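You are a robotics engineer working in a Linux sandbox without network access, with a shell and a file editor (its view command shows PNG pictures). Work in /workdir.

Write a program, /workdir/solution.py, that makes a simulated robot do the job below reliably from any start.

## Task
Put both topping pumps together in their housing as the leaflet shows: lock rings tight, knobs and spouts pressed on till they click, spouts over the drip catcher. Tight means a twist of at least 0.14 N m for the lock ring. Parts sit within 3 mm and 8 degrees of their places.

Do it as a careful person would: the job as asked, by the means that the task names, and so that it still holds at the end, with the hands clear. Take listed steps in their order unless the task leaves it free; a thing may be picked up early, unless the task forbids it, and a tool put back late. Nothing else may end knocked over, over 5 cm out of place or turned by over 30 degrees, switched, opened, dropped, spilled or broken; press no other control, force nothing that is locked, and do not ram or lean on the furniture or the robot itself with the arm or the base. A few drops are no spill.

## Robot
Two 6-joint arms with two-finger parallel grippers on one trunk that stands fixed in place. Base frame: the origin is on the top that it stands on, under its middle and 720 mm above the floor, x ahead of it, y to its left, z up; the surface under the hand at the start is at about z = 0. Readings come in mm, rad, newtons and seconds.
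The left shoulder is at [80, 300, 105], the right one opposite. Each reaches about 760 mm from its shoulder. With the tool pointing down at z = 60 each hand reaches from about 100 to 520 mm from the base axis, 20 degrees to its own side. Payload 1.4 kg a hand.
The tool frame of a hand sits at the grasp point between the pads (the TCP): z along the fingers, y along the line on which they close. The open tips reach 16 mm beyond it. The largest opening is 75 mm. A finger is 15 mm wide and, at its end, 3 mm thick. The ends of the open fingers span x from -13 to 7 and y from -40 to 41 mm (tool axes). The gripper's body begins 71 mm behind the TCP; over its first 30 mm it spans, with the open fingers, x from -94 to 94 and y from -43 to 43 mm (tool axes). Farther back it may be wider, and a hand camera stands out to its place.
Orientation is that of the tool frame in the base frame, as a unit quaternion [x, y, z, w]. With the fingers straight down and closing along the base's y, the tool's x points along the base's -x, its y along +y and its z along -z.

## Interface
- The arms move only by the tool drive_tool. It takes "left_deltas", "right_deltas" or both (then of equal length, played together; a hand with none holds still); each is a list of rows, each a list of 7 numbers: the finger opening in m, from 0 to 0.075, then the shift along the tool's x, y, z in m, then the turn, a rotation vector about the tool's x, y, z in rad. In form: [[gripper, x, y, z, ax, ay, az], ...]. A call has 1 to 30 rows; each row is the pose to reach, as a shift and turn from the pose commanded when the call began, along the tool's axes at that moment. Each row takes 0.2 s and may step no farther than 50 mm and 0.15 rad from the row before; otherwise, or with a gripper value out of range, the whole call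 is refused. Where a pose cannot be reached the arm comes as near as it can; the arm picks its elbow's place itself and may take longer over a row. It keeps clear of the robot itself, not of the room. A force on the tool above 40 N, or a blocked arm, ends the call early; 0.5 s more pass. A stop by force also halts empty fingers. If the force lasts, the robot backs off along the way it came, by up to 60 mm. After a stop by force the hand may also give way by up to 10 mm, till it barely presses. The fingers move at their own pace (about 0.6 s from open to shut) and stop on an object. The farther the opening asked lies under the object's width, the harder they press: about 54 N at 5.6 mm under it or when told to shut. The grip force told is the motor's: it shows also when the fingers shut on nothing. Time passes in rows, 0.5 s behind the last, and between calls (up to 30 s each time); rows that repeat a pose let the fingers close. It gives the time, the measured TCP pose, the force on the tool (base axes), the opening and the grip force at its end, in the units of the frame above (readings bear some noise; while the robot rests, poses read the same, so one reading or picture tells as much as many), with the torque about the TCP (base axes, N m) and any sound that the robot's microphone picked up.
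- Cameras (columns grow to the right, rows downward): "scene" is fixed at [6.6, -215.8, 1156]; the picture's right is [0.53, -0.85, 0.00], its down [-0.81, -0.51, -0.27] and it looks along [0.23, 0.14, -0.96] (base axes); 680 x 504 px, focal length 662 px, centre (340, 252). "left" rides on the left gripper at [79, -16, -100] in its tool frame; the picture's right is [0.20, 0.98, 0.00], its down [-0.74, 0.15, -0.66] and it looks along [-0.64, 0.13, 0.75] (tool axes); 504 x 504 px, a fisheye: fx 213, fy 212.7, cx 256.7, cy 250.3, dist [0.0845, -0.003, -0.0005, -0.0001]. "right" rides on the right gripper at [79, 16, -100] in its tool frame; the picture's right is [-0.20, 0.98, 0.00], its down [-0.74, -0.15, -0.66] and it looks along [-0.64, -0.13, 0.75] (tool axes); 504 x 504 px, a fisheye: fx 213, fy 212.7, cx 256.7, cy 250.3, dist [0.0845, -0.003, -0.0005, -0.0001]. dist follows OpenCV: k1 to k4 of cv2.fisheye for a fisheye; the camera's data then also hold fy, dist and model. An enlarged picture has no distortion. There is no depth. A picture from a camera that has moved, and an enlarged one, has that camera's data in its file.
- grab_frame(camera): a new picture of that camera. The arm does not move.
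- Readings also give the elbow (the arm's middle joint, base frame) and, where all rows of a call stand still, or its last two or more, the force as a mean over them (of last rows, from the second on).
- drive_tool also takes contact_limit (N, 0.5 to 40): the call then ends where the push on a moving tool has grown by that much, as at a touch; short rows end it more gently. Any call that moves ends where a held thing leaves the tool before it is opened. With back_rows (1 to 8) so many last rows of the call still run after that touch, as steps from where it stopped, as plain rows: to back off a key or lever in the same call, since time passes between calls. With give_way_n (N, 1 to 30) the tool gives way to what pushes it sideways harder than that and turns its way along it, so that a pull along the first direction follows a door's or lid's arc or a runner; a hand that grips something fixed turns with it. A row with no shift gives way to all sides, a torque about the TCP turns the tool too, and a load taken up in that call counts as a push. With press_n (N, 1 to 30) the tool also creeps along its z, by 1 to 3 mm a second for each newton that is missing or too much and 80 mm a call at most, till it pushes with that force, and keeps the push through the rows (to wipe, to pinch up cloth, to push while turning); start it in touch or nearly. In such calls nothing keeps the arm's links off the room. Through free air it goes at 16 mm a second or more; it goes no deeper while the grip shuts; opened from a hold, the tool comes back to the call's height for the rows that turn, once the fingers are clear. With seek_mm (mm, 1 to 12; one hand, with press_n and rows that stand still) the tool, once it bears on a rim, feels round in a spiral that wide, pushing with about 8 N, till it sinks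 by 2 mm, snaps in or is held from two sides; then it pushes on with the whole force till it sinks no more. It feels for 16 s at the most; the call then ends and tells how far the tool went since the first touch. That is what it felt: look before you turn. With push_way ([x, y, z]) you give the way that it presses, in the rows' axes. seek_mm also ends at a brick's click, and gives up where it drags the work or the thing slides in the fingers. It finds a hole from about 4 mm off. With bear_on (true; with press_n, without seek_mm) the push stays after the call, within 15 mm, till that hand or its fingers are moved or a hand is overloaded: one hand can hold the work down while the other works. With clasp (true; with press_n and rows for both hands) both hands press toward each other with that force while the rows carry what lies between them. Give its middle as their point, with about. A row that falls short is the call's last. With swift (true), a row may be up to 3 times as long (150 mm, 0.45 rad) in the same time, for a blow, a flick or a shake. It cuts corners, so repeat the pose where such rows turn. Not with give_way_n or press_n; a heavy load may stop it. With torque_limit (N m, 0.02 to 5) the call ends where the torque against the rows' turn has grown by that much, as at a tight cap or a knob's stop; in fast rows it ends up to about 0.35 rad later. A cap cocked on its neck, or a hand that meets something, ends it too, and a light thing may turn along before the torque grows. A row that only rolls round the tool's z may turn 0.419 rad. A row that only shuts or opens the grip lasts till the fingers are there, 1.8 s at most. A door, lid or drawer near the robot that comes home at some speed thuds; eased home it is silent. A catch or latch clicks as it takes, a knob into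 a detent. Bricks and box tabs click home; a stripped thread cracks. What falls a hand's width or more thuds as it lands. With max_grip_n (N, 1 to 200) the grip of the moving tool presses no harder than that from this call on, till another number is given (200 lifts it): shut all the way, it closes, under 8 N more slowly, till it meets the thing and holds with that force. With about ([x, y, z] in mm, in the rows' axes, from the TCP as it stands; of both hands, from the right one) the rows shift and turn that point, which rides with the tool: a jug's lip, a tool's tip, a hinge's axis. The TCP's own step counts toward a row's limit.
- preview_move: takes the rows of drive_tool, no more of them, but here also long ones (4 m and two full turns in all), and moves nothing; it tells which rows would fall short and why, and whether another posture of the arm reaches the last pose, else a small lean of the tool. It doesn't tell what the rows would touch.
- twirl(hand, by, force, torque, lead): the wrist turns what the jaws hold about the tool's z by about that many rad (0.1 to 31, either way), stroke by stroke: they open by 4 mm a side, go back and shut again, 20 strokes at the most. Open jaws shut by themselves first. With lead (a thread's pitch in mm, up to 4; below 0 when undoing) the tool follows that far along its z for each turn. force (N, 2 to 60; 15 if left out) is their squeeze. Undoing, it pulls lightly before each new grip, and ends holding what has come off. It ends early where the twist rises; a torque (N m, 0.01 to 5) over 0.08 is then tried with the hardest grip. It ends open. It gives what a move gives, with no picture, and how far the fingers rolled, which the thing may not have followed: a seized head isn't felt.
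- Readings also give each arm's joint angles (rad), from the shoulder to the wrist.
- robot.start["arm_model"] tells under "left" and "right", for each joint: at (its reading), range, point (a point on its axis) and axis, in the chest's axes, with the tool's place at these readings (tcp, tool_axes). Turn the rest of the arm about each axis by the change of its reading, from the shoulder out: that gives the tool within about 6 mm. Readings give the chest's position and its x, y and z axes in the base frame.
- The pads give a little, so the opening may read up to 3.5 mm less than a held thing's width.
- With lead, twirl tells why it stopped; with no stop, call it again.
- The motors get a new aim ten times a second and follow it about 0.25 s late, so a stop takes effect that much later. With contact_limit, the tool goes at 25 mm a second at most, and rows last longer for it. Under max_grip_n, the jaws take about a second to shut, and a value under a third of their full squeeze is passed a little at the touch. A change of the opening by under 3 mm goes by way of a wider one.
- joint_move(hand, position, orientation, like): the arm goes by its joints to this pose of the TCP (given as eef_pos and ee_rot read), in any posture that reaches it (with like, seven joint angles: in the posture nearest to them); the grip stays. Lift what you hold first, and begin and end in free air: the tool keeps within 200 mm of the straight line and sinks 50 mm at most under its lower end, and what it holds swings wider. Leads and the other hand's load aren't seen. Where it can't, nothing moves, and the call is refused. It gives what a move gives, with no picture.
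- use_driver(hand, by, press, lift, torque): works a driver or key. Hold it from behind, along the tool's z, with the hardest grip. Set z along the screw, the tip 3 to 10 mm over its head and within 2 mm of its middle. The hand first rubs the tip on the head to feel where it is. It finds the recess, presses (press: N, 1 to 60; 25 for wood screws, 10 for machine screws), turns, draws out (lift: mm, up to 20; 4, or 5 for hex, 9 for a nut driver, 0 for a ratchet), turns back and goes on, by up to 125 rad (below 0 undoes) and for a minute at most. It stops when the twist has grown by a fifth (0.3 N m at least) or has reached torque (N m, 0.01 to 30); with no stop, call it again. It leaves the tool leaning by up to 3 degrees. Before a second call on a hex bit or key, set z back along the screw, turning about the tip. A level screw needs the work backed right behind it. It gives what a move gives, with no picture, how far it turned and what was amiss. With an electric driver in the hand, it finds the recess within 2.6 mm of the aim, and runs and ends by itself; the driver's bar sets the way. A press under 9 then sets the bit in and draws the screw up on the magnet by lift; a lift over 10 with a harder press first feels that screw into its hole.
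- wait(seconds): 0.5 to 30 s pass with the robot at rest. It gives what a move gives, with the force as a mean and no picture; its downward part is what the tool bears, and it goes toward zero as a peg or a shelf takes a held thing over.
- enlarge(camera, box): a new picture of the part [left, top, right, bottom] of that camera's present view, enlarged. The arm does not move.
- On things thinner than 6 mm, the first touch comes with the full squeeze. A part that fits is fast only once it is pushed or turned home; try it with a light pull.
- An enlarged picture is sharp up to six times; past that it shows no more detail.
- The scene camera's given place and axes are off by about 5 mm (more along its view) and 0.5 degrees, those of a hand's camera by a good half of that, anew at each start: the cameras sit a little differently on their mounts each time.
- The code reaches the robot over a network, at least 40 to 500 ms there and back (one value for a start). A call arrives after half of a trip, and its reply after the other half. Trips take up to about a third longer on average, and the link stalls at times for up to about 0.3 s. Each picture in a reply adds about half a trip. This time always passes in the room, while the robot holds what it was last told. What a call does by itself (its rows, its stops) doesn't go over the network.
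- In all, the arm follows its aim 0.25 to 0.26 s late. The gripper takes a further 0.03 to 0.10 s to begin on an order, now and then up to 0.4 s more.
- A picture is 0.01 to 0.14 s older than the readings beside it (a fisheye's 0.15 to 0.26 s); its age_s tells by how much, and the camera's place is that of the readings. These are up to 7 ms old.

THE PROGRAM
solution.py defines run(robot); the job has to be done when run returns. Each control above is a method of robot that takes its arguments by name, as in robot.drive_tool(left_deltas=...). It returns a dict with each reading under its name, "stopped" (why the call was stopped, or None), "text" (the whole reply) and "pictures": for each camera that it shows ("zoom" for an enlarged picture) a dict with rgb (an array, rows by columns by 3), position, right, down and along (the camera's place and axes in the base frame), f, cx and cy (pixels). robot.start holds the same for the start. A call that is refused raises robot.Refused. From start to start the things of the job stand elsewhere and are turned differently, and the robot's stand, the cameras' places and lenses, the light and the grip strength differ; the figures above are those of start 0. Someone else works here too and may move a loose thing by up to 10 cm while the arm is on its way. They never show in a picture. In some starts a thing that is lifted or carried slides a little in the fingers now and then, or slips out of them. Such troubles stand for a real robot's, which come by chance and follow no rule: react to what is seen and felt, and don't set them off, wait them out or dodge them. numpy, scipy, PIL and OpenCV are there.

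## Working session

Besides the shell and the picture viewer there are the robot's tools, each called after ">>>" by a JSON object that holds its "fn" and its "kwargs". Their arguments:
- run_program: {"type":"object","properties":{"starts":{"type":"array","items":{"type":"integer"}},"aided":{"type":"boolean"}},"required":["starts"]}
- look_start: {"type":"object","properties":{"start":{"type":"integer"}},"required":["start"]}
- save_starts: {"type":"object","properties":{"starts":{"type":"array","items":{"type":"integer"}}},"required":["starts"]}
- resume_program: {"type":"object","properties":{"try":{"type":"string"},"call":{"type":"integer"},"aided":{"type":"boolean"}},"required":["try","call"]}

Start 0 reads:
time_s: 0.0
left_eef_pos: [397.7, 296.1, 126.4]
left_ee_rot: [0.001, 1.0, -0.002, 0.002]
left_ft_force: [-0.1, -0.5, -0.1]
left_ft_torque: [0.0, -0.02, 0.0]
left_width: 75.1
left_grasp_force: 0.1
left_joint angles: [0.009, 0.428, 0.0, 1.297, 1.414, 1.567, 0.007]
left_elbow: [188.5, 297.5, 346.4]
right_eef_pos: [399.0, -297.6, 125.9]
right_ee_rot: [0.001, 1.0, 0.001, -0.011]
right_ft_force: [-0.4, -0.4, 0.0]
right_ft_torque: [-0.04, 0.03, 0.01]
right_width: 74.9
right_grasp_force: 0.1
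right_joint angles: [0.005, 0.461, 0.0, 1.257, 1.449, 1.569, 0.007]
right_elbow: [197.7, -297.8, 340.1]
chest position: [0.2, -0.0, 105.1]
chest axes: [[1.0, 0.0, 0.0], [0.0, 1.0, 0.0], [0.0, 0.0, 1.0]]
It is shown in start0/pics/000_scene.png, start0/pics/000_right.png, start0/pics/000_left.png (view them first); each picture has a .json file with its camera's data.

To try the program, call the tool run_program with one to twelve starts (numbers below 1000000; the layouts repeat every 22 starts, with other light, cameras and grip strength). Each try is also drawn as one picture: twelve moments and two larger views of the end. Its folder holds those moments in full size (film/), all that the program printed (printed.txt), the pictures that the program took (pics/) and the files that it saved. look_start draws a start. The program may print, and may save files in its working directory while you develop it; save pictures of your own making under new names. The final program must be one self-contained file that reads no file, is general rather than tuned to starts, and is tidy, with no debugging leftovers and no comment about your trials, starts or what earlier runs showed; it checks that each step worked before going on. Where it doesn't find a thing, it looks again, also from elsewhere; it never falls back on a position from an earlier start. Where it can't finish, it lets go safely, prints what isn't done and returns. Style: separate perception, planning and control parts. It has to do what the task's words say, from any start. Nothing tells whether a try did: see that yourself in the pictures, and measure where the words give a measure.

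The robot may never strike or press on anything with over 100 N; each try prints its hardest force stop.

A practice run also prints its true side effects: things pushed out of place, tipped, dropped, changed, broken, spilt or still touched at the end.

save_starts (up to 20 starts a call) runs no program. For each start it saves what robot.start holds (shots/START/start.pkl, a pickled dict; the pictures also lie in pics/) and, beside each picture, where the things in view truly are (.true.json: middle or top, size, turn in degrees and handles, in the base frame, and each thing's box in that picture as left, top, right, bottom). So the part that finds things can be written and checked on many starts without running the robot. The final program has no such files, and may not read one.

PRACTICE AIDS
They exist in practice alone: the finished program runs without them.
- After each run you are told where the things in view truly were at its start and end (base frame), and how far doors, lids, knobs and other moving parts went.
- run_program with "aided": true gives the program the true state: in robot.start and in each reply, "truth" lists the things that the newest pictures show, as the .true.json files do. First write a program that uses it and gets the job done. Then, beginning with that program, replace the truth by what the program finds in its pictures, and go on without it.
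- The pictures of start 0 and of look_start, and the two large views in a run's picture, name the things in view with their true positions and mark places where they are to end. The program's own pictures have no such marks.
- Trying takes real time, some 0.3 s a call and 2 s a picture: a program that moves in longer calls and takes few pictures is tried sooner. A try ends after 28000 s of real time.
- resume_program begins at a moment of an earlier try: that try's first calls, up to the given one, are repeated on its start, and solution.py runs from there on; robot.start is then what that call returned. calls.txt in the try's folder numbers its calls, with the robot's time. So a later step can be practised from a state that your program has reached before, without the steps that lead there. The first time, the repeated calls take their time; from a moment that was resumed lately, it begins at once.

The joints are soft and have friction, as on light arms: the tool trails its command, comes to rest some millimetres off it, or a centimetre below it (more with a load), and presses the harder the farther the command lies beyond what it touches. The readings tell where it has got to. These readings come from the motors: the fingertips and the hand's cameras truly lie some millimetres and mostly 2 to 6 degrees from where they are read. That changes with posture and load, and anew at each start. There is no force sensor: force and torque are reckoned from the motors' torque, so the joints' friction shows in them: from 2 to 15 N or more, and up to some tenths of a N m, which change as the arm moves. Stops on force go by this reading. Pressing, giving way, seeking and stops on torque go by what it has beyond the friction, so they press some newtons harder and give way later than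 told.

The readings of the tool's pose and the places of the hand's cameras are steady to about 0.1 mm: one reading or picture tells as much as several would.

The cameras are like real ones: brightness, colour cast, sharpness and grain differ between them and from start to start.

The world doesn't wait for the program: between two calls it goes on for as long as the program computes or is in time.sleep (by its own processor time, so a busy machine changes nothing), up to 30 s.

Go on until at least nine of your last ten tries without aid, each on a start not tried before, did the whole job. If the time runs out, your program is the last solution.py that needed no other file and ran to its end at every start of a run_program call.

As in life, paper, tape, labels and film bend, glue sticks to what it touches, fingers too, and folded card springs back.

```bash
cd /workdir; ls -laR . | head -50; cat start0/pics/*.json; nproc; free -g
```

```text
.:
total 16
drwxr-xr-x  4 agent agent 4096 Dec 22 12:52 .
drwxr-xr-x 22 root  root  4096 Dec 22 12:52 ..
drwxr-xr-x  2 agent agent 4096 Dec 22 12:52 pics
drwxr-xr-x  3 agent agent 4096 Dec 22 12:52 start0

./pics:
total 8
drwxr-xr-x 2 agent agent 4096 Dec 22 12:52 .
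drwxr-xr-x 4 agent agent 4096 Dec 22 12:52 ..

./start0:
total 12
drwxr-xr-x 3 agent agent 4096 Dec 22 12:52 .
drwxr-xr-x 4 agent agent 4096 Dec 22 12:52 ..
drwxr-xr-x 2 agent agent 4096 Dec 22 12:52 pics

./start0/pics:
total 1228
drwxr-xr-x 2 agent agent   4096 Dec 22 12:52 .
drwxr-xr-x 3 agent agent   4096 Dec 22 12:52 ..
-rw-r--r-- 1 agent agent    272 Jan  1  1970 000_left.json
-rw-r--r-- 1 agent agent 342599 Jan  1  1970 000_left.png
-rw-r--r-- 1 agent agent    274 Jan  1  1970 000_right.json
-rw-r--r-- 1 agent agent 349534 Jan  1  1970 000_right.png
-rw-r--r-- 1 agent agent    194 Jan  1  1970 000_scene.json
-rw-r--r-- 1 agent agent 539849 Jan  1  1970 000_scene.png
{"position": [318.3, 281.1, 225.6], "right": [-0.2012, 0.9796, -0.0042], "down": [0.737, 0.1542, 0.6581], "along": [0.6453, 0.1293, -0.7529], "f": 213.0, "cx": 256.7, "cy": 250.3, "fy": 212.7, "dist": [0.0845, -0.003, -0.0005, -0.0001], "model": "fisheye", "age_s": 0.247}{"position": [321.9, -280.6, 228.3], "right": [0.2029, 0.9792, -0.0038], "down": [0.754, -0.1538, 0.6386], "along": [0.6248, -0.1325, -0.7696], "f": 213.0, "cx": 256.7, "cy": 250.3, "fy": 212.7, "dist": [0.0845, -0.003, -0.0005, -0.0001], "model": "fisheye", "age_s": 0.181}{"position": [6.6, -215.8, 1156.0], "right": [0.5321, -0.8467, 0.0], "down": [-0.815, -0.5122, -0.2711], "along": [0.2295, 0.1443, -0.9626], "f": 661.5, "cx": 340.0, "cy": 252.0, "age_s": 0.047}2
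               total        used        free      shared  buff/cache   available
Mem:               3           0           3           0           0           3
Swap:              0           0           0
```

View /workdir/start0/pics/000_scene.png

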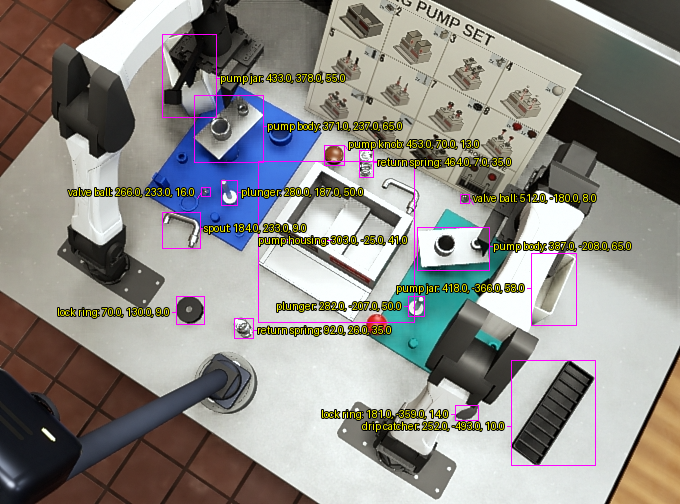

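View /workdir/start0/pics/000_right.png

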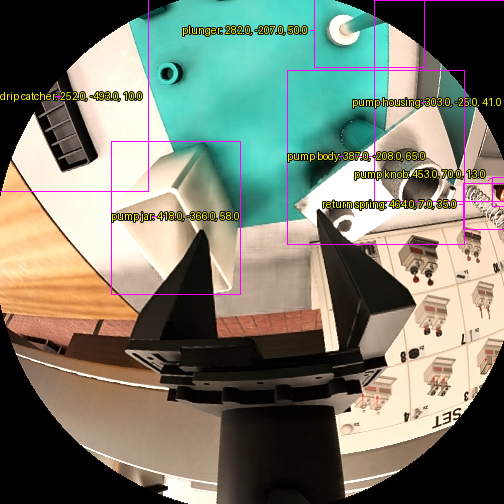

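View /workdir/start0/pics/000_left.png

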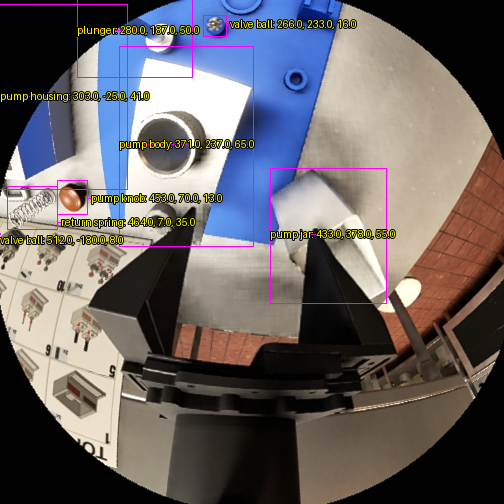

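>>> {"fn": "save_starts", "kwargs": {"starts": [0,1,2,3,4,5,6,7,8,9,10,11,12,13,14,15,16,17,18,19]}}

```text
shots/0: start.pkl, pics/000_scene.true.json, pics/000_right.true.json, pics/000_left.true.json
shots/1: start.pkl, pics/000_scene.true.json, pics/000_right.true.json, pics/000_left.true.json
start 2: the simulator could not run this start; take another
shots/3: start.pkl, pics/000_scene.true.json, pics/000_right.true.json, pics/000_left.true.json
shots/4: start.pkl, pics/000_scene.true.json, pics/000_right.true.json, pics/000_left.true.json
shots/5: start.pkl, pics/000_scene.true.json, pics/000_right.true.json, pics/000_left.true.json
shots/6: start.pkl, pics/000_scene.true.json, pics/000_right.true.json, pics/000_left.true.json
shots/7: start.pkl, pics/000_scene.true.json, pics/000_right.true.json, pics/000_left.true.json
shots/8: start.pkl, pics/000_scene.true.json, pics/000_right.true.json, pics/000_left.true.json
shots/9: start.pkl, pics/000_scene.true.json, pics/000_right.true.json, pics/000_left.true.json
shots/10: start.pkl, pics/000_scene.true.json, pics/000_right.true.json, pics/000_left.true.json
shots/11: start.pkl, pics/000_scene.true.json, pics/000_right.true.json, pics/000_left.true.json
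shots/12: start.pkl, pics/000_scene.true.json, pics/000_right.true.json, pics/000_left.true.json
shots/13: start.pkl, pics/000_scene.true.json, pics/000_right.true.json, pics/000_left.true.json
shots/14: start.pkl, pics/000_scene.true.json, pics/000_right.true.json, pics/000_left.true.json
shots/15: start.pkl, pics/000_scene.true.json, pics/000_right.true.json, pics/000_left.true.json
shots/16: start.pkl, pics/000_scene.true.json, pics/000_right.true.json, pics/000_left.true.json
shots/17: start.pkl, pics/000_scene.true.json, pics/000_right.true.json, pics/000_left.true.json
shots/18: start.pkl, pics/000_scene.true.json, pics/000_right.true.json, pics/000_left.true.json
shots/19: start.pkl, pics/000_scene.true.json, pics/000_right.true.json, pics/000_left.true.json
```

```bash
cd /workdir; ls -R shots | head -40; cat shots/0/pics/*scene*.true.json; python3 -c "
import pickle
d=pickle.load(open('shots/0/start.pkl','rb'))
for k,v in d.items():
    if k!='pictures': print(k,v)
"; python3 -V; pip list 2>/dev/null; which gcc g++ cc clang
```

```text
shots:
0
1
10
11
12
13
14
15
16
17
18
19
3
4
5
6
7
8
9

shots/0:
pics
start.pkl

shots/0/pics:
000_left.json
000_left.png
000_left.true.json
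000_right.json
000_right.png
000_right.true.json
000_scene.json
000_scene.png
000_scene.true.json

shots/1:
pics
start.pkl

{"time_s": 0.0, "things": [{"name": "pump housing", "centre": [303.0, -25.0, 41.0], "size": [200.0, 198.0, 82.0], "yaw": -90.0, "tilt": 0, "foot_top_z": [0.0, 82.0], "box": [258, 161, 414, 322]}, {"name": "drip catcher", "centre": [252.0, -493.0, 10.0], "size": [180.0, 52.0, 19.0], "yaw": 175.0, "tilt": 0, "foot_top_z": [0.0, 19.0], "box": [511, 360, 595, 465]}, {"name": "pump jar", "centre": [433.0, 378.0, 55.0], "size": [58.0, 110.0, 100.0], "yaw": -41.0, "tilt": 5, "foot_top_z": [0.0, 110.0], "box": [162, 34, 216, 117]}, {"name": "pump body", "centre": [371.0, 237.0, 65.0], "size": [62.0, 114.0, 114.0], "yaw": 81.0, "tilt": 0, "foot_top_z": [8.0, 122.0], "box": [194, 95, 263, 162]}, {"name": "valve ball", "centre": [266.0, 233.0, 16.0], "size": [16.0, 16.0, 16.0], "yaw": 166.0, "tilt": 0, "foot_top_z": [8.0, 24.0], "box": [201, 187, 210, 196]}, {"name": "return spring", "centre": [464.0, 7.0, 35.0], "size": [24.0, 23.0, 70.0], "yaw": 168.0, "tilt": 0, "foot_top_z": [0.0, 70.0], "box": [359, 150, 373, 177]}, {"name": "plunger", "centre": [280.0, 187.0, 50.0], "size": [25.0, 25.0, 84.0], "yaw": -2.0, "tilt": 0, "foot_top_z": [8.0, 92.0], "box": [221, 180, 237, 205]}, {"name": "pump jar", "centre": [418.0, -366.0, 58.0], "size": [58.0, 110.0, 100.0], "yaw": 95.0, "tilt": 0, "foot_top_z": [8.0, 108.0], "box": [531, 253, 576, 325]}, {"name": "pump body", "centre": [387.0, -208.0, 65.0], "size": [62.0, 114.0, 114.0], "yaw": 36.0, "tilt": 0, "foot_top_z": [8.0, 122.0], "box": [417, 227, 489, 270]}, {"name": "valve ball", "centre": [512.0, -180.0, 8.0], "size": [16.0, 16.0, 16.0], "yaw": 3.0, "tilt": 141, "foot_top_z": [-4.0, 20.0], "box": [460, 194, 469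, 203]}, {"name": "return spring", "centre": [92.0, 26.0, 35.0], "size": [24.0, 23.0, 70.0], "yaw": 139.0, "tilt": 0, "foot_top_z": [0.0, 70.0], "box": [234, 318, 253, 338]}, {"name": "plunger", "centre": [282.0, -207.0, 50.0], "size": [25.0, 25.0, 84.0], "yaw": 14.0, "tilt": 0, "foot_top_z": [8.0, 92.0], "box": [408, 296, 424, 316]}, {"name": "lock ring", "centre": [70.0, 130.0, 9.0], "size": [47.0, 47.0, 18.0], "yaw": -173.0, "tilt": 0, "foot_top_z": [0.0, 18.0], "box": [176, 296, 204, 324]}, {"name": "pump knob", "centre": [453.0, 70.0, 13.0], "size": [36.0, 36.0, 26.0], "yaw": -1.0, "tilt": 0, "foot_top_z": [0.0, 26.0], "box": [324, 145, 344, 165]}, {"name": "spout", "centre": [184.0, 233.0, 9.0], "size": [17.0, 79.0, 55.0], "yaw": 167.0, "tilt": 78, "foot_top_z": [-9.0, 27.0], "box": [162, 212, 200, 248]}, {"name": "lock ring", "centre": [181.0, -359.0, 14.0], "size": [47.0, 47.0, 18.0], "yaw": 76.0, "tilt": 12, "foot_top_z": [-1.0, 28.0], "box": [455, 405, 478, 420]}]}stopped None
text time_s: 0.0
left_eef_pos: [397.7, 296.1, 126.4]
left_ee_rot: [0.001, 1.0, -0.002, 0.002]
left_ft_force: [-0.1, -0.5, -0.1]
left_ft_torque: [0.0, -0.02, 0.0]
left_width: 75.1
left_grasp_force: 0.1
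left_joint angles: [0.009, 0.428, 0.0, 1.297, 1.414, 1.567, 0.007]
left_elbow: [188.5, 297.5, 346.4]
right_eef_pos: [399.0, -297.6, 125.9]
right_ee_rot: [0.001, 1.0, 0.001, -0.011]
right_ft_force: [-0.4, -0.4, 0.0]
right_ft_torque: [-0.04, 0.03, 0.01]
right_width: 74.9
right_grasp_force: 0.1
right_joint angles: [0.005, 0.461, 0.0, 1.257, 1.449, 1.569, 0.007]
right_elbow: [197.7, -297.8, 340.1]
chest position: [0.2, -0.0, 105.1]
chest axes: [[1.0, 0.0, 0.0], [0.0, 1.0, 0.0], [0.0, 0.0, 1.0]]
time_s 0.0
left_eef_pos [397.7, 296.1, 126.4]
left_ee_rot [0.001, 1.0, -0.002, 0.002]
left_ft_force [-0.1, -0.5, -0.1]
left_ft_torque [0.0, -0.02, 0.0]
left_width 75.1
left_grasp_force 0.1
left_joint angles [0.009, 0.428, 0.0, 1.297, 1.414, 1.567, 0.007]
left_elbow [188.5, 297.5, 346.4]
right_eef_pos [399.0, -297.6, 125.9]
right_ee_rot [0.001, 1.0, 0.001, -0.011]
right_ft_force [-0.4, -0.4, 0.0]
right_ft_torque [-0.04, 0.03, 0.01]
right_width 74.9
right_grasp_force 0.1
right_joint angles [0.005, 0.461, 0.0, 1.257, 1.449, 1.569, 0.007]
right_elbow [197.7, -297.8, 340.1]
chest position [0.2, -0.0, 105.1]
chest axes [[1.0, 0.0, 0.0], [0.0, 1.0, 0.0], [0.0, 0.0, 1.0]]
arm_model {'left': {'at': [0.00925, 0.42813, 0.0, 1.29678, 1.41337, 1.56731, 0.00681], 'range': [[-2.58309, 3.01942], [-1.53589, 2.05949], [0.0, 0.0], [0.03491, 3.05433], [-1.53589, 1.53589], [0.03491, 3.10669], [-2.05949, 2.05949]], 'point': [[60.0, 300.0, -40.9], [80.0, 299.8, 0.0], [80.0, 299.8, 0.0], [189.6, 298.8, 240.2], [440.9, 296.5, 261.8], [480.7, 296.1, 188.0], [441.3, 296.4, 152.5]], 'axis': [[0.0, 0.0, -1.0], [0.0092, 1.0, 0.0], [0.0, 0.0, 0.0], [0.0092, 1.0, 0.0], [0.0092, 1.0, 0.0], [1.0, -0.0092, 0.0032], [-0.0032, 0.0035, 1.0]], 'slides': [False, False, False, False, False, False, False], 'tcp': [397.7, 296.0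, 21.4], 'tool_axes': [[-1.0, 0.0024, -0.0032], [0.0024, 1.0, -0.0035], [0.0032, -0.0035, -1.0]]}, 'right': {'at': [0.00559, 0.46094, 0.0, 1.25629, 1.44793, 1.5694, 0.00663], 'range': [[-2.58309, 3.01942], [-1.53589, 2.05949], [0.0, 0.0], [0.03491, 3.05433], [-1.53589, 1.53589], [0.03491, 3.10669], [-2.05949, 2.05949]], 'point': [[60.0, -300.0, -40.9], [80.0, -299.9, 0.0], [80.0, -299.9, 0.0], [197.4, -299.2, 236.5], [448.5, -297.8, 260.1], [486.3, -297.6, 185.2], [446.0, -297.8, 150.9]], 'axis': [[0.0, 0.0, 1.0], [-0.0057, 1.0, 0.0], [0.0, 0.0, 0.0], [-0.0057, 1.0, 0.0], [-0.0057, 1.0, 0.0], [-0.9997, -0.0057, 0.0235], [-0.0235, 0.0013, -0.9997]], 'slides': [False, False, False, False, False, False, False], 'tcp': [398.9, -297.6, 20.9], 'tool_axes': [[-0.9997, 0.0009, 0.0235], [0.001, 1.0, 0.0013], [-0.0235, 0.0013, -0.9997]]}}
Python 3.13.15which: no gcc in (/usr/local/sbin:/usr/local/bin:/usr/sbin:/usr/bin:/sbin:/bin)
which: no g++ in (/usr/local/sbin:/usr/local/bin:/usr/sbin:/usr/bin:/sbin:/bin)
which: no cc in (/usr/local/sbin:/usr/local/bin:/usr/sbin:/usr/bin:/sbin:/bin)
which: no clang in (/usr/local/sbin:/usr/local/bin:/usr/sbin:/usr/bin:/sbin:/bin)
```

>>> {"fn": "save_starts", "kwargs": {"starts": [20,21,22,23,24,25,26,27,28,29,30,31,32,33,34,35,36,37,38,39]}}

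```text
shots/20: start.pkl, pics/000_scene.true.json, pics/000_right.true.json, pics/000_left.true.json
shots/21: start.pkl, pics/000_scene.true.json, pics/000_right.true.json, pics/000_left.true.json
shots/22: start.pkl, pics/000_scene.true.json, pics/000_right.true.json, pics/000_left.true.json
shots/23: start.pkl, pics/000_scene.true.json, pics/000_right.true.json, pics/000_left.true.json
shots/24: start.pkl, pics/000_scene.true.json, pics/000_right.true.json, pics/000_left.true.json
shots/25: start.pkl, pics/000_scene.true.json, pics/000_right.true.json, pics/000_left.true.json
shots/26: start.pkl, pics/000_scene.true.json, pics/000_right.true.json, pics/000_left.true.json
shots/27: start.pkl, pics/000_scene.true.json, pics/000_right.true.json, pics/000_left.true.json
shots/28: start.pkl, pics/000_scene.true.json, pics/000_right.true.json, pics/000_left.true.json
shots/29: start.pkl, pics/000_scene.true.json, pics/000_right.true.json, pics/000_left.true.json
shots/30: start.pkl, pics/000_scene.true.json, pics/000_right.true.json, pics/000_left.true.json
shots/31: start.pkl, pics/000_scene.true.json, pics/000_right.true.json, pics/000_left.true.json
shots/32: start.pkl, pics/000_scene.true.json, pics/000_right.true.json, pics/000_left.true.json
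shots/33: start.pkl, pics/000_scene.true.json, pics/000_right.true.json, pics/000_left.true.json
shots/34: start.pkl, pics/000_scene.true.json, pics/000_right.true.json, pics/000_left.true.json
shots/35: start.pkl, pics/000_scene.true.json, pics/000_right.true.json, pics/000_left.true.json
shots/36: start.pkl, pics/000_scene.true.json, pics/000_right.true.json, pics/000_left.true.json
shots/37: start.pkl, pics/000_scene.true.json, pics/000_right.true.json, pics/000_left.true.json
shots/38: start.pkl, pics/000_scene.true.json, pics/000_right.true.json, pics/000_left.true.json
shots/39: start.pkl, pics/000_scene.true.json, pics/000_right.true.json, pics/000_left.true.json
```

```bash
cd /workdir; python3 -c "
import importlib.metadata as m
for d in m.distributions(): print(d.name,d.version)
"; lscpu | head -40; df -h .
python3 -c "
from PIL import Image
ims=[Image.open(f'shots/{i}/pics/000_scene.png') for i in [0,1,3,4,5,6]]
W=Image.new('RGB',(680*3,504*2))
for k,im in enumerate(ims): W.paste(im,((k%3)*680,(k//3)*504))
W.save('/tmp/m.png')
"
```

```text
opencv-python-headless 4.12.0.88
PyOpenGL 3.1.10
scipy 1.16.1
pillow 12.3.0
fsspec 2024.12.0
numpy 2.3.5
absl-py 2.2.2
glfw 2.10.0
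mujoco 3.10.0
etils 1.12.0
typing_extensions 4.15.0
importlib_resources 6.4.4
zipp 3.21.0
Filesystem      Size  Used Avail Use% Mounted on
/dev/vda        252G  1.5G   80G   2% /
bash: lscpu: command not found
```

View /tmp/m.png

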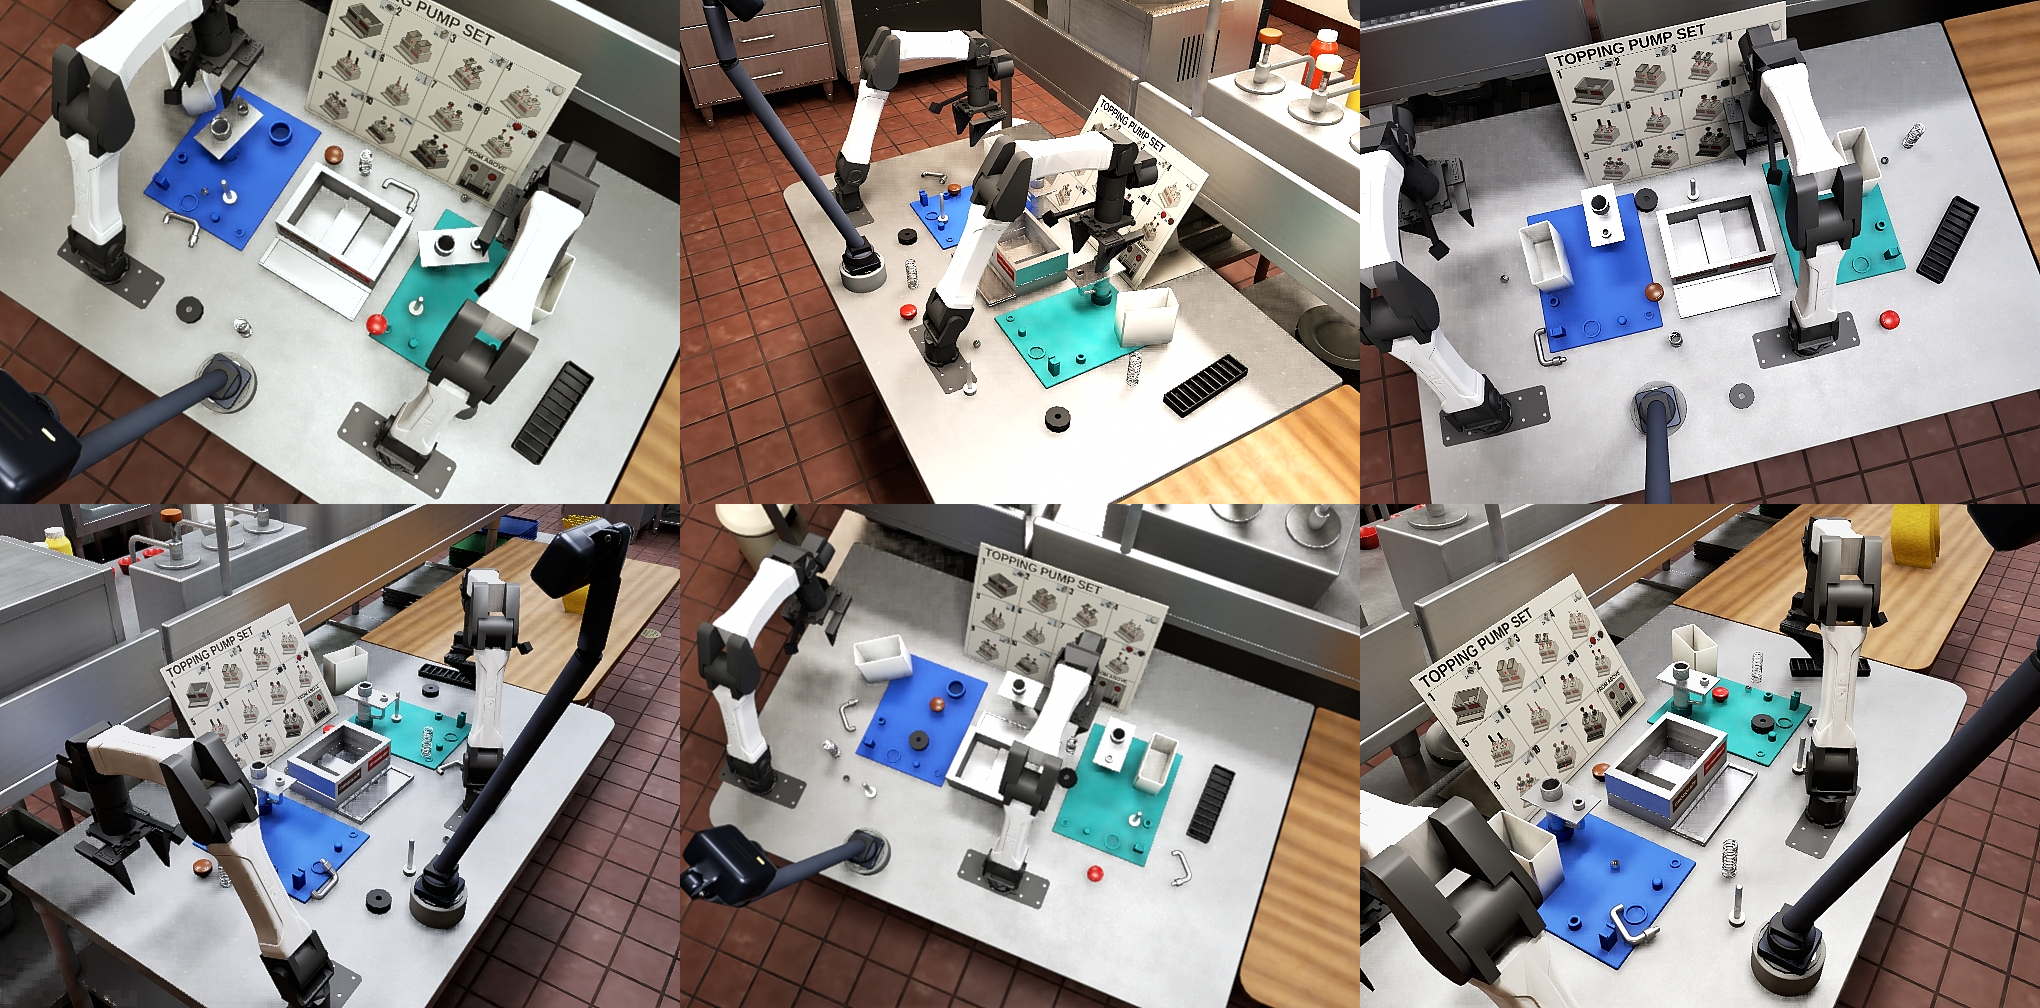

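```bash
cd /workdir; cat > /workdir/mont.py <<'E'
import sys
from PIL import Image, ImageDraw
def mont(files,out,cols=3,size=None,labels=None):
    ims=[Image.open(f).convert('RGB') if isinstance(f,str) else (f if isinstance(f,Image.Image) else Image.fromarray(f)) for f in files]
    if size: ims=[i.resize(size,Image.LANCZOS) for i in ims]
    w=max(i.width for i in ims);h=max(i.height for i in ims)
    rows=(len(ims)+cols-1)//cols
    W=Image.new('RGB',(w*cols,h*rows))
    for k,im in enumerate(ims):
        W.paste(im,((k%cols)*w,(k//cols)*h))
        if labels: ImageDraw.Draw(W).text(((k%cols)*w+3,(k//cols)*h+3),str(labels[k]),fill=(255,255,0),stroke_width=1,stroke_fill=(0,0,0))
    W.save(out)
if __name__=='__main__':
    mont(sys.argv[3:],sys.argv[1],int(sys.argv[2]),labels=[s[-22:] for s in sys.argv[3:]])
E
python3 -c "
from mont import mont
L=list(range(7,22))+[24]
mont([f'shots/{i}/pics/000_scene.png' for i in L],'/tmp/m.png',4,(510,378),L)
import json
for i in range(40):
    if i==2: continue
    c=json.load(open(f'shots/{i}/pics/000_scene.json'))
    t=json.load(open(f'shots/{i}/pics/000_scene.true.json'))
    h=[x for x in t['things'] if 'hous' in x['name']]
    print(i,c['position'],c['f'],[(x['centre'],x['yaw']) for x in h],len(t['things']))
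"
```

```text
0 [6.6, -215.8, 1156.0] 661.5 [([303.0, -25.0, 41.0], -90.0)] 16
1 [-250.6, -1222.0, 1012.6] 692.4 [([303.0, -125.0, 41.0], -90.0)] 16
3 [-18.0, -76.5, 1144.6] 598.3 [([253.0, -175.0, 41.0], -90.0)] 16
4 [-341.8, 803.6, 936.9] 692.4 [([325.0, -212.0, 41.0], -94.0)] 16
5 [-101.9, -407.2, 1542.6] 692.4 [([305.0, -206.0, 41.0], 89.0)] 16
6 [-125.5, 469.1, 789.1] 620.8 [([303.0, -225.0, 41.0], -90.0)] 16
7 [-696.5, 1300.6, 1290.9] 692.4 [([287.0, 184.0, 41.0], 93.0)] 16
8 [-63.2, 292.2, 1046.9] 499.7 [([319.0, -223.0, 41.0], -10.0)] 16
9 [-121.4, 248.1, 969.2] 673.5 [([303.0, -225.0, 41.0], -90.0)] 16
10 [-6.7, -537.7, 986.2] 535.7 [([322.0, 75.0, 41.0], -90.0)] 16
11 [-275.1, 413.1, 883.0] 599.4 [([303.0, -125.0, 41.0], -90.0)] 16
12 [38.0, -1077.6, 536.2] 597.6 [([179.0, -133.0, 41.0], -88.0)] 16
13 [-394.0, 636.8, 1198.8] 692.4 [([306.0, -66.0, 41.0], -96.0)] 16
14 [9.9, -88.6, 1123.5] 631.9 [([298.0, 70.0, 41.0], 171.0)] 16
15 [-10.0, -598.1, 848.4] 502.7 [([382.0, 55.0, 41.0], -89.0)] 16
16 [-59.1, 924.6, 862.4] 692.4 [([303.0, -225.0, 41.0], -90.0)] 16
17 [-460.9, -1024.8, 1497.0] 692.4 [([389.0, -39.0, 41.0], 87.0)] 16
18 [-221.8, 423.7, 901.1] 692.4 [([302.0, -232.0, 41.0], -90.0)] 16
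19 [-0.4, -889.1, 934.5] 482.8 [([388.0, -228.0, 41.0], 7.0)] 16
20 [-208.8, -492.0, 904.9] 560.4 [([303.0, 25.0, 41.0], -90.0)] 16
21 [-85.4, -435.0, 1040.7] 675.5 [([317.0, 169.0, 41.0], -89.0)] 16
22 [-141.9, -254.0, 1110.4] 682.7 [([303.0, -25.0, 41.0], -90.0)] 16
23 [-119.5, 52.6, 1199.6] 586.7 [([303.0, -125.0, 41.0], -90.0)] 16
24 [-582.6, -732.7, 855.5] 692.4 [([303.0, 175.0, 41.0], -90.0)] 16
25 [-0.7, -66.6, 1147.2] 601.8 [([253.0, -175.0, 41.0], -90.0)] 16
26 [-175.9, 340.7, 976.1] 540.3 [([325.0, -212.0, 41.0], -94.0)] 16
27 [-205.7, -832.7, 924.6] 580.5 [([305.0, -206.0, 41.0], 89.0)] 16
28 [-121.4, 304.7, 948.1] 591.6 [([303.0, -225.0, 41.0], -90.0)] 16
29 [-63.4, 707.5, 1085.2] 538.5 [([287.0, 184.0, 41.0], 93.0)] 16
30 [20.3, -464.9, 1204.9] 504.6 [([319.0, -223.0, 41.0], -10.0)] 16
31 [-76.1, 334.9, 935.9] 625.9 [([303.0, -225.0, 41.0], -90.0)] 16
32 [-175.1, 401.5, 1000.4] 487.1 [([322.0, 75.0, 41.0], -90.0)] 16
33 [-64.6, 375.7, 1016.3] 561.9 [([303.0, -125.0, 41.0], -90.0)] 16
34 [35.2, -467.5, 1122.7] 488.2 [([179.0, -133.0, 41.0], -88.0)] 16
35 [-399.0, 566.1, 717.6] 622.7 [([306.0, -66.0, 41.0], -96.0)] 16
36 [-282.2, -879.9, 1535.7] 692.4 [([298.0, 70.0, 41.0], 171.0)] 16
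37 [-76.3, -957.1, 960.9] 692.4 [([382.0, 55.0, 41.0], -89.0)] 16
38 [-87.7, 294.9, 987.6] 544.4 [([303.0, -225.0, 41.0], -90.0)] 16
39 [-469.2, -921.9, 1561.0] 692.4 [([389.0, -39.0, 41.0], 87.0)] 16
```

View /tmp/m.png

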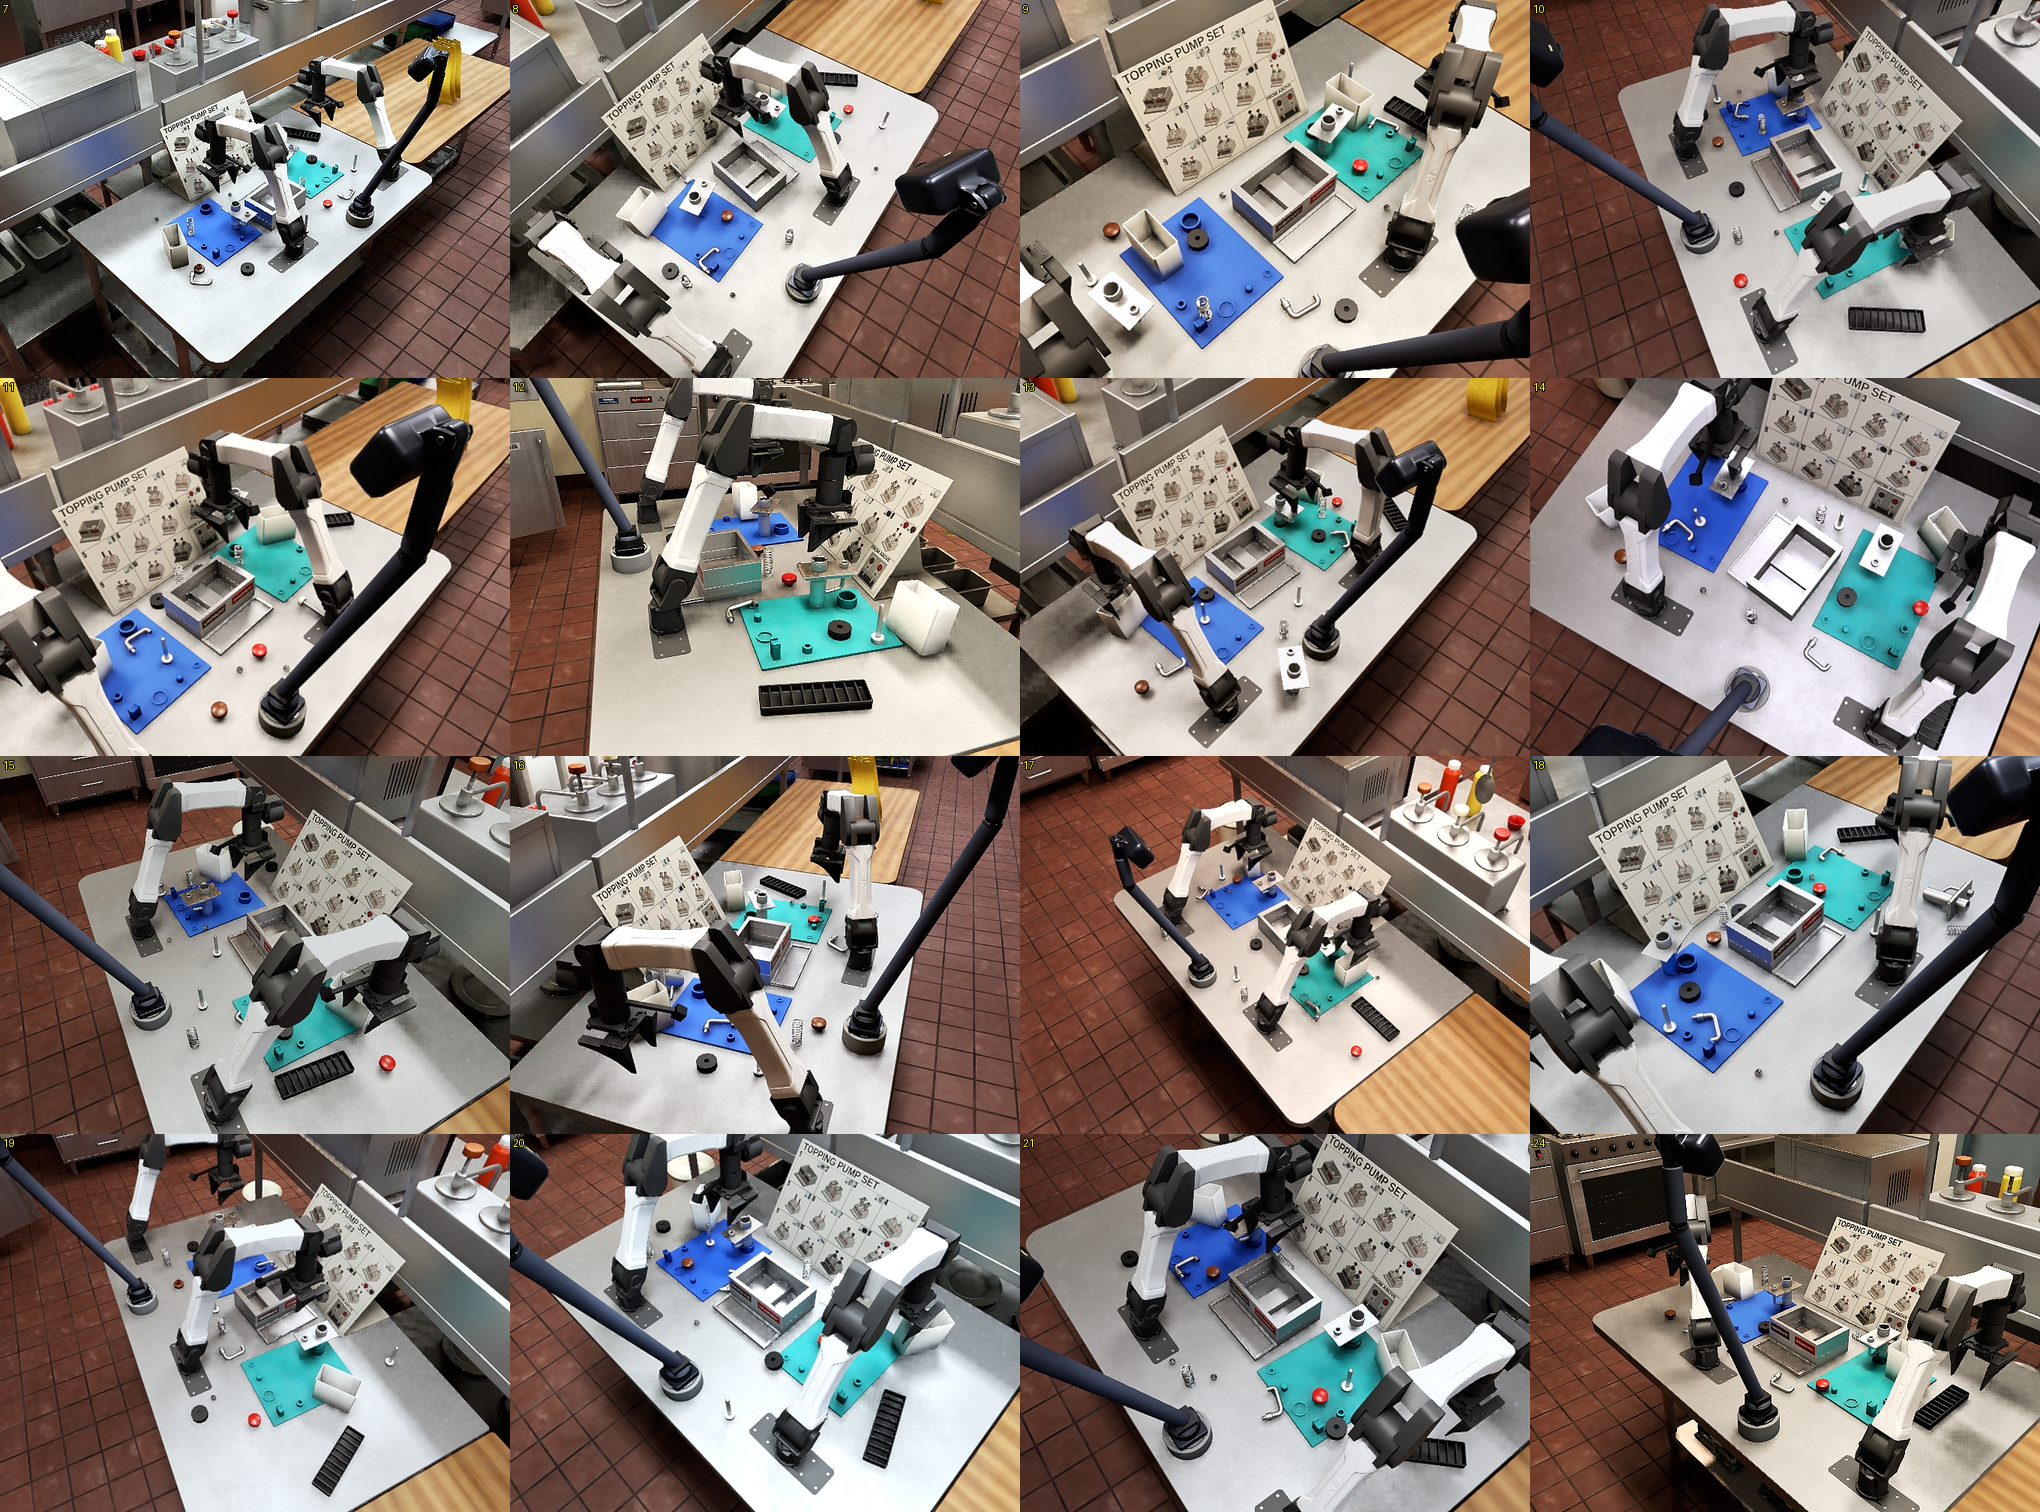

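```bash
cd /workdir; cat > solution.py <<'E'
import numpy as np, time
def run(robot):
    t=time.time()
    print(robot.start.keys())
    print(robot.start.get('truth'))
    for box in [[110,0,410,260],[130,80,230,170],[190,55,290,145],[240,30,340,120],[280,10,380,100],[160,135,260,225],[210,110,310,200],[260,80,360,170],[300,50,400,140],[180,175,280,265],[240,150,340,240],[290,100,390,190],[295,180,465,355]]:
        r=robot.enlarge(camera='scene',box=box)
        print(time.time()-t, r['text'], {k:(v if k!='rgb' else v.shape) for k,v in r['pictures']['zoom'].items()})
    print(r.keys())
    import sys,os
    print(sys.version, os.cpu_count())
E
```

```text
(no output)
```

>>> {"fn": "run_program", "kwargs": {"starts": [9], "aided": true}}

```text
start 9: the program ran to its end; ended at 4 s after 13 calls; force stops 0; side effects: none; picture: runs/003_start9/film.png
truly, at the start (base frame, mm): pump housing middle [303.0, -225.0, 41.0], turned -90.0 degrees; drip catcher middle [278.0, -652.0, 10.0], turned -175.0 degrees; pump jar middle [413.0, 72.0, 58.0], turned -90.0 degrees; pump body middle [346.0, 190.0, 57.0], turned -81.0 degrees; valve ball middle [442.0, -130.0, 8.0], turned -124.0 degrees; return spring middle [243.0, 82.0, 43.0], turned 0.0 degrees; plunger middle [465.0, 204.0, 42.0], turned -16.0 degrees; pump jar middle [413.0, -522.0, 58.0], turned -90.0 degrees; pump body middle [373.0, -413.0, 65.0], turned 11.0 degrees; valve ball middle [158.0, -378.0, 8.0], turned 162.0 degrees; return spring middle [18.0, -465.0, 35.0], turned 177.0 degrees; plunger middle [485.0, -619.0, 42.0], turned 166.0 degrees; lock ring middle [384.0, -12.0, 17.0], turned 71.0 degrees; pump knob middle [532.0, 108.0, 13.0], turned 9.0 degrees; spout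 middle [133.0, -75.0, 8.0], turned 168.0 degrees; lock ring middle [59.0, -125.0, 9.0], turned -128.0 degrees
truly, at the end (base frame, mm): pump housing middle [303.0, -225.0, 41.0], turned -90.0 degrees; drip catcher middle [278.0, -652.0, 10.0], turned -175.0 degrees; pump jar middle [413.0, 72.0, 58.0], turned -90.0 degrees; pump body middle [346.0, 190.0, 57.0], turned -81.0 degrees; valve ball middle [442.0, -130.0, 8.0], turned -124.0 degrees; return spring middle [243.0, 82.0, 43.0], turned 0.0 degrees; plunger middle [465.0, 204.0, 42.0], turned -16.0 degrees; pump jar middle [413.0, -522.0, 58.0], turned -90.0 degrees; pump body middle [373.0, -413.0, 65.0], turned 11.0 degrees; valve ball middle [158.0, -378.0, 8.0], turned 162.0 degrees; return spring middle [18.0, -465.0, 35.0], turned 177.0 degrees; plunger middle [485.0, -619.0, 42.0], turned 166.0 degrees; lock ring middle [384.0, -12.0, 17.0], turned 71.0 degrees; pump knob middle [532.0, 108.0, 13.0], turned 9.0 degrees; spout middle [133.0, -75.0, 8.0], turned 168.0 degrees; lock ring middle [59.0, -125.0, 9.0], turned -128.0 degrees
, -0.4126, -0.8057]), 'f': 3771.8, 'cx': 1068.0, 'cy': 655.2, 'age_s': 0.099, 'rgb': (504, 680, 3)}
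4.821393013000488 5.60 times; it has an f, cx and cy of its own {'position': array([-121.4,  248.1,  969.2]), 'right': array([-0.6967, -0.7174,  0.    ]), 'down': array([-0.578 ,  0.5613, -0.5923]), 'along': array([ 0.4249, -0.4126, -0.8057]), 'f': 3771.8, 'cx': 788.0, 'cy': 795.2, 'age_s': 0.092, 'rgb': (504, 680, 3)}
5.477801084518433 5.60 times; it has an f, cx and cy of its own {'position': array([-121.4,  248.1,  969.2]), 'right': array([-0.6967, -0.7174,  0.    ]), 'down': array([-0.578 ,  0.5613, -0.5923]), 'along': array([ 0.4249, -0.4126, -0.8057]), 'f': 3771.8, 'cx': 508.0, 'cy': 963.2, 'age_s': 0.086, 'rgb': (504, 680, 3)}
6.190598011016846 5.60 times; it has an f, cx and cy of its own {'position': array([-121.4,  248.1,  969.2]), 'right': array([-0.6967, -0.7174,  0.    ]), 'down': array([-0.578 ,  0.5613, -0.5923]), 'along': array([ 0.4249, -0.4126, -0.8057]), 'f': 3771.8, 'cx': 284.0, 'cy': 1131.2, 'age_s': 0.099, 'rgb': (504, 680, 3)}
6.864837169647217 5.60 times; it has an f, cx and cy of its own {'position': array([-121.4,  248.1,  969.2]), 'right': array([-0.6967, -0.7174,  0.    ]), 'down': array([-0.578 ,  0.5613, -0.5923]), 'along': array([ 0.4249, -0.4126, -0.8057]), 'f': 3771.8, 'cx': 956.0, 'cy': 431.2, 'age_s': 0.112, 'rgb': (504, 680, 3)}
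7.582007169723511 5.60 times; it has an f, cx and cy of its own {'position': array([-121.4,  248.1,  969.2]), 'right': array([-0.6967, -0.7174,  0.    ]), 'down': array([-0.578 ,  0.5613, -0.5923]), 'along': array([ 0.4249, -0.4126, -0.8057]), 'f': 3771.8, 'cx': 620.0, 'cy': 571.2, 'age_s': 0.079, 'rgb': (504, 680, 3)}
8.27838397026062 5.60 times; it has an f, cx and cy of its own {'position': array([-121.4,  248.1,  969.2]), 'right': array([-0.6967, -0.7174,  0.    ]), 'down': array([-0.578 ,  0.5613, -0.5923]), 'along': array([ 0.4249, -0.4126, -0.8057]), 'f': 3771.8, 'cx': 340.0, 'cy': 851.2, 'age_s': 0.072, 'rgb': (504, 680, 3)}
9.11377477645874 2.88 times; it has an f, cx and cy of its own {'position': array([-121.4,  248.1,  969.2]), 'right': array([-0.6967, -0.7174,  0.    ]), 'down': array([-0.578 ,  0.5613, -0.5923]), 'along': array([ 0.4249, -0.4126, -0.8057]), 'f': 1939.8, 'cx': 224.8, 'cy': 207.4, 'age_s': 0.075, 'rgb': (504, 680, 3)}
dict_keys(['stopped', 'text', '2.88 times; it has an f, cx and cy of its own', 'truth', 'pictures'])
3.13.15 (main, Aug  5 2026, 12:25:43) [GCC 15.3.0] 2
```

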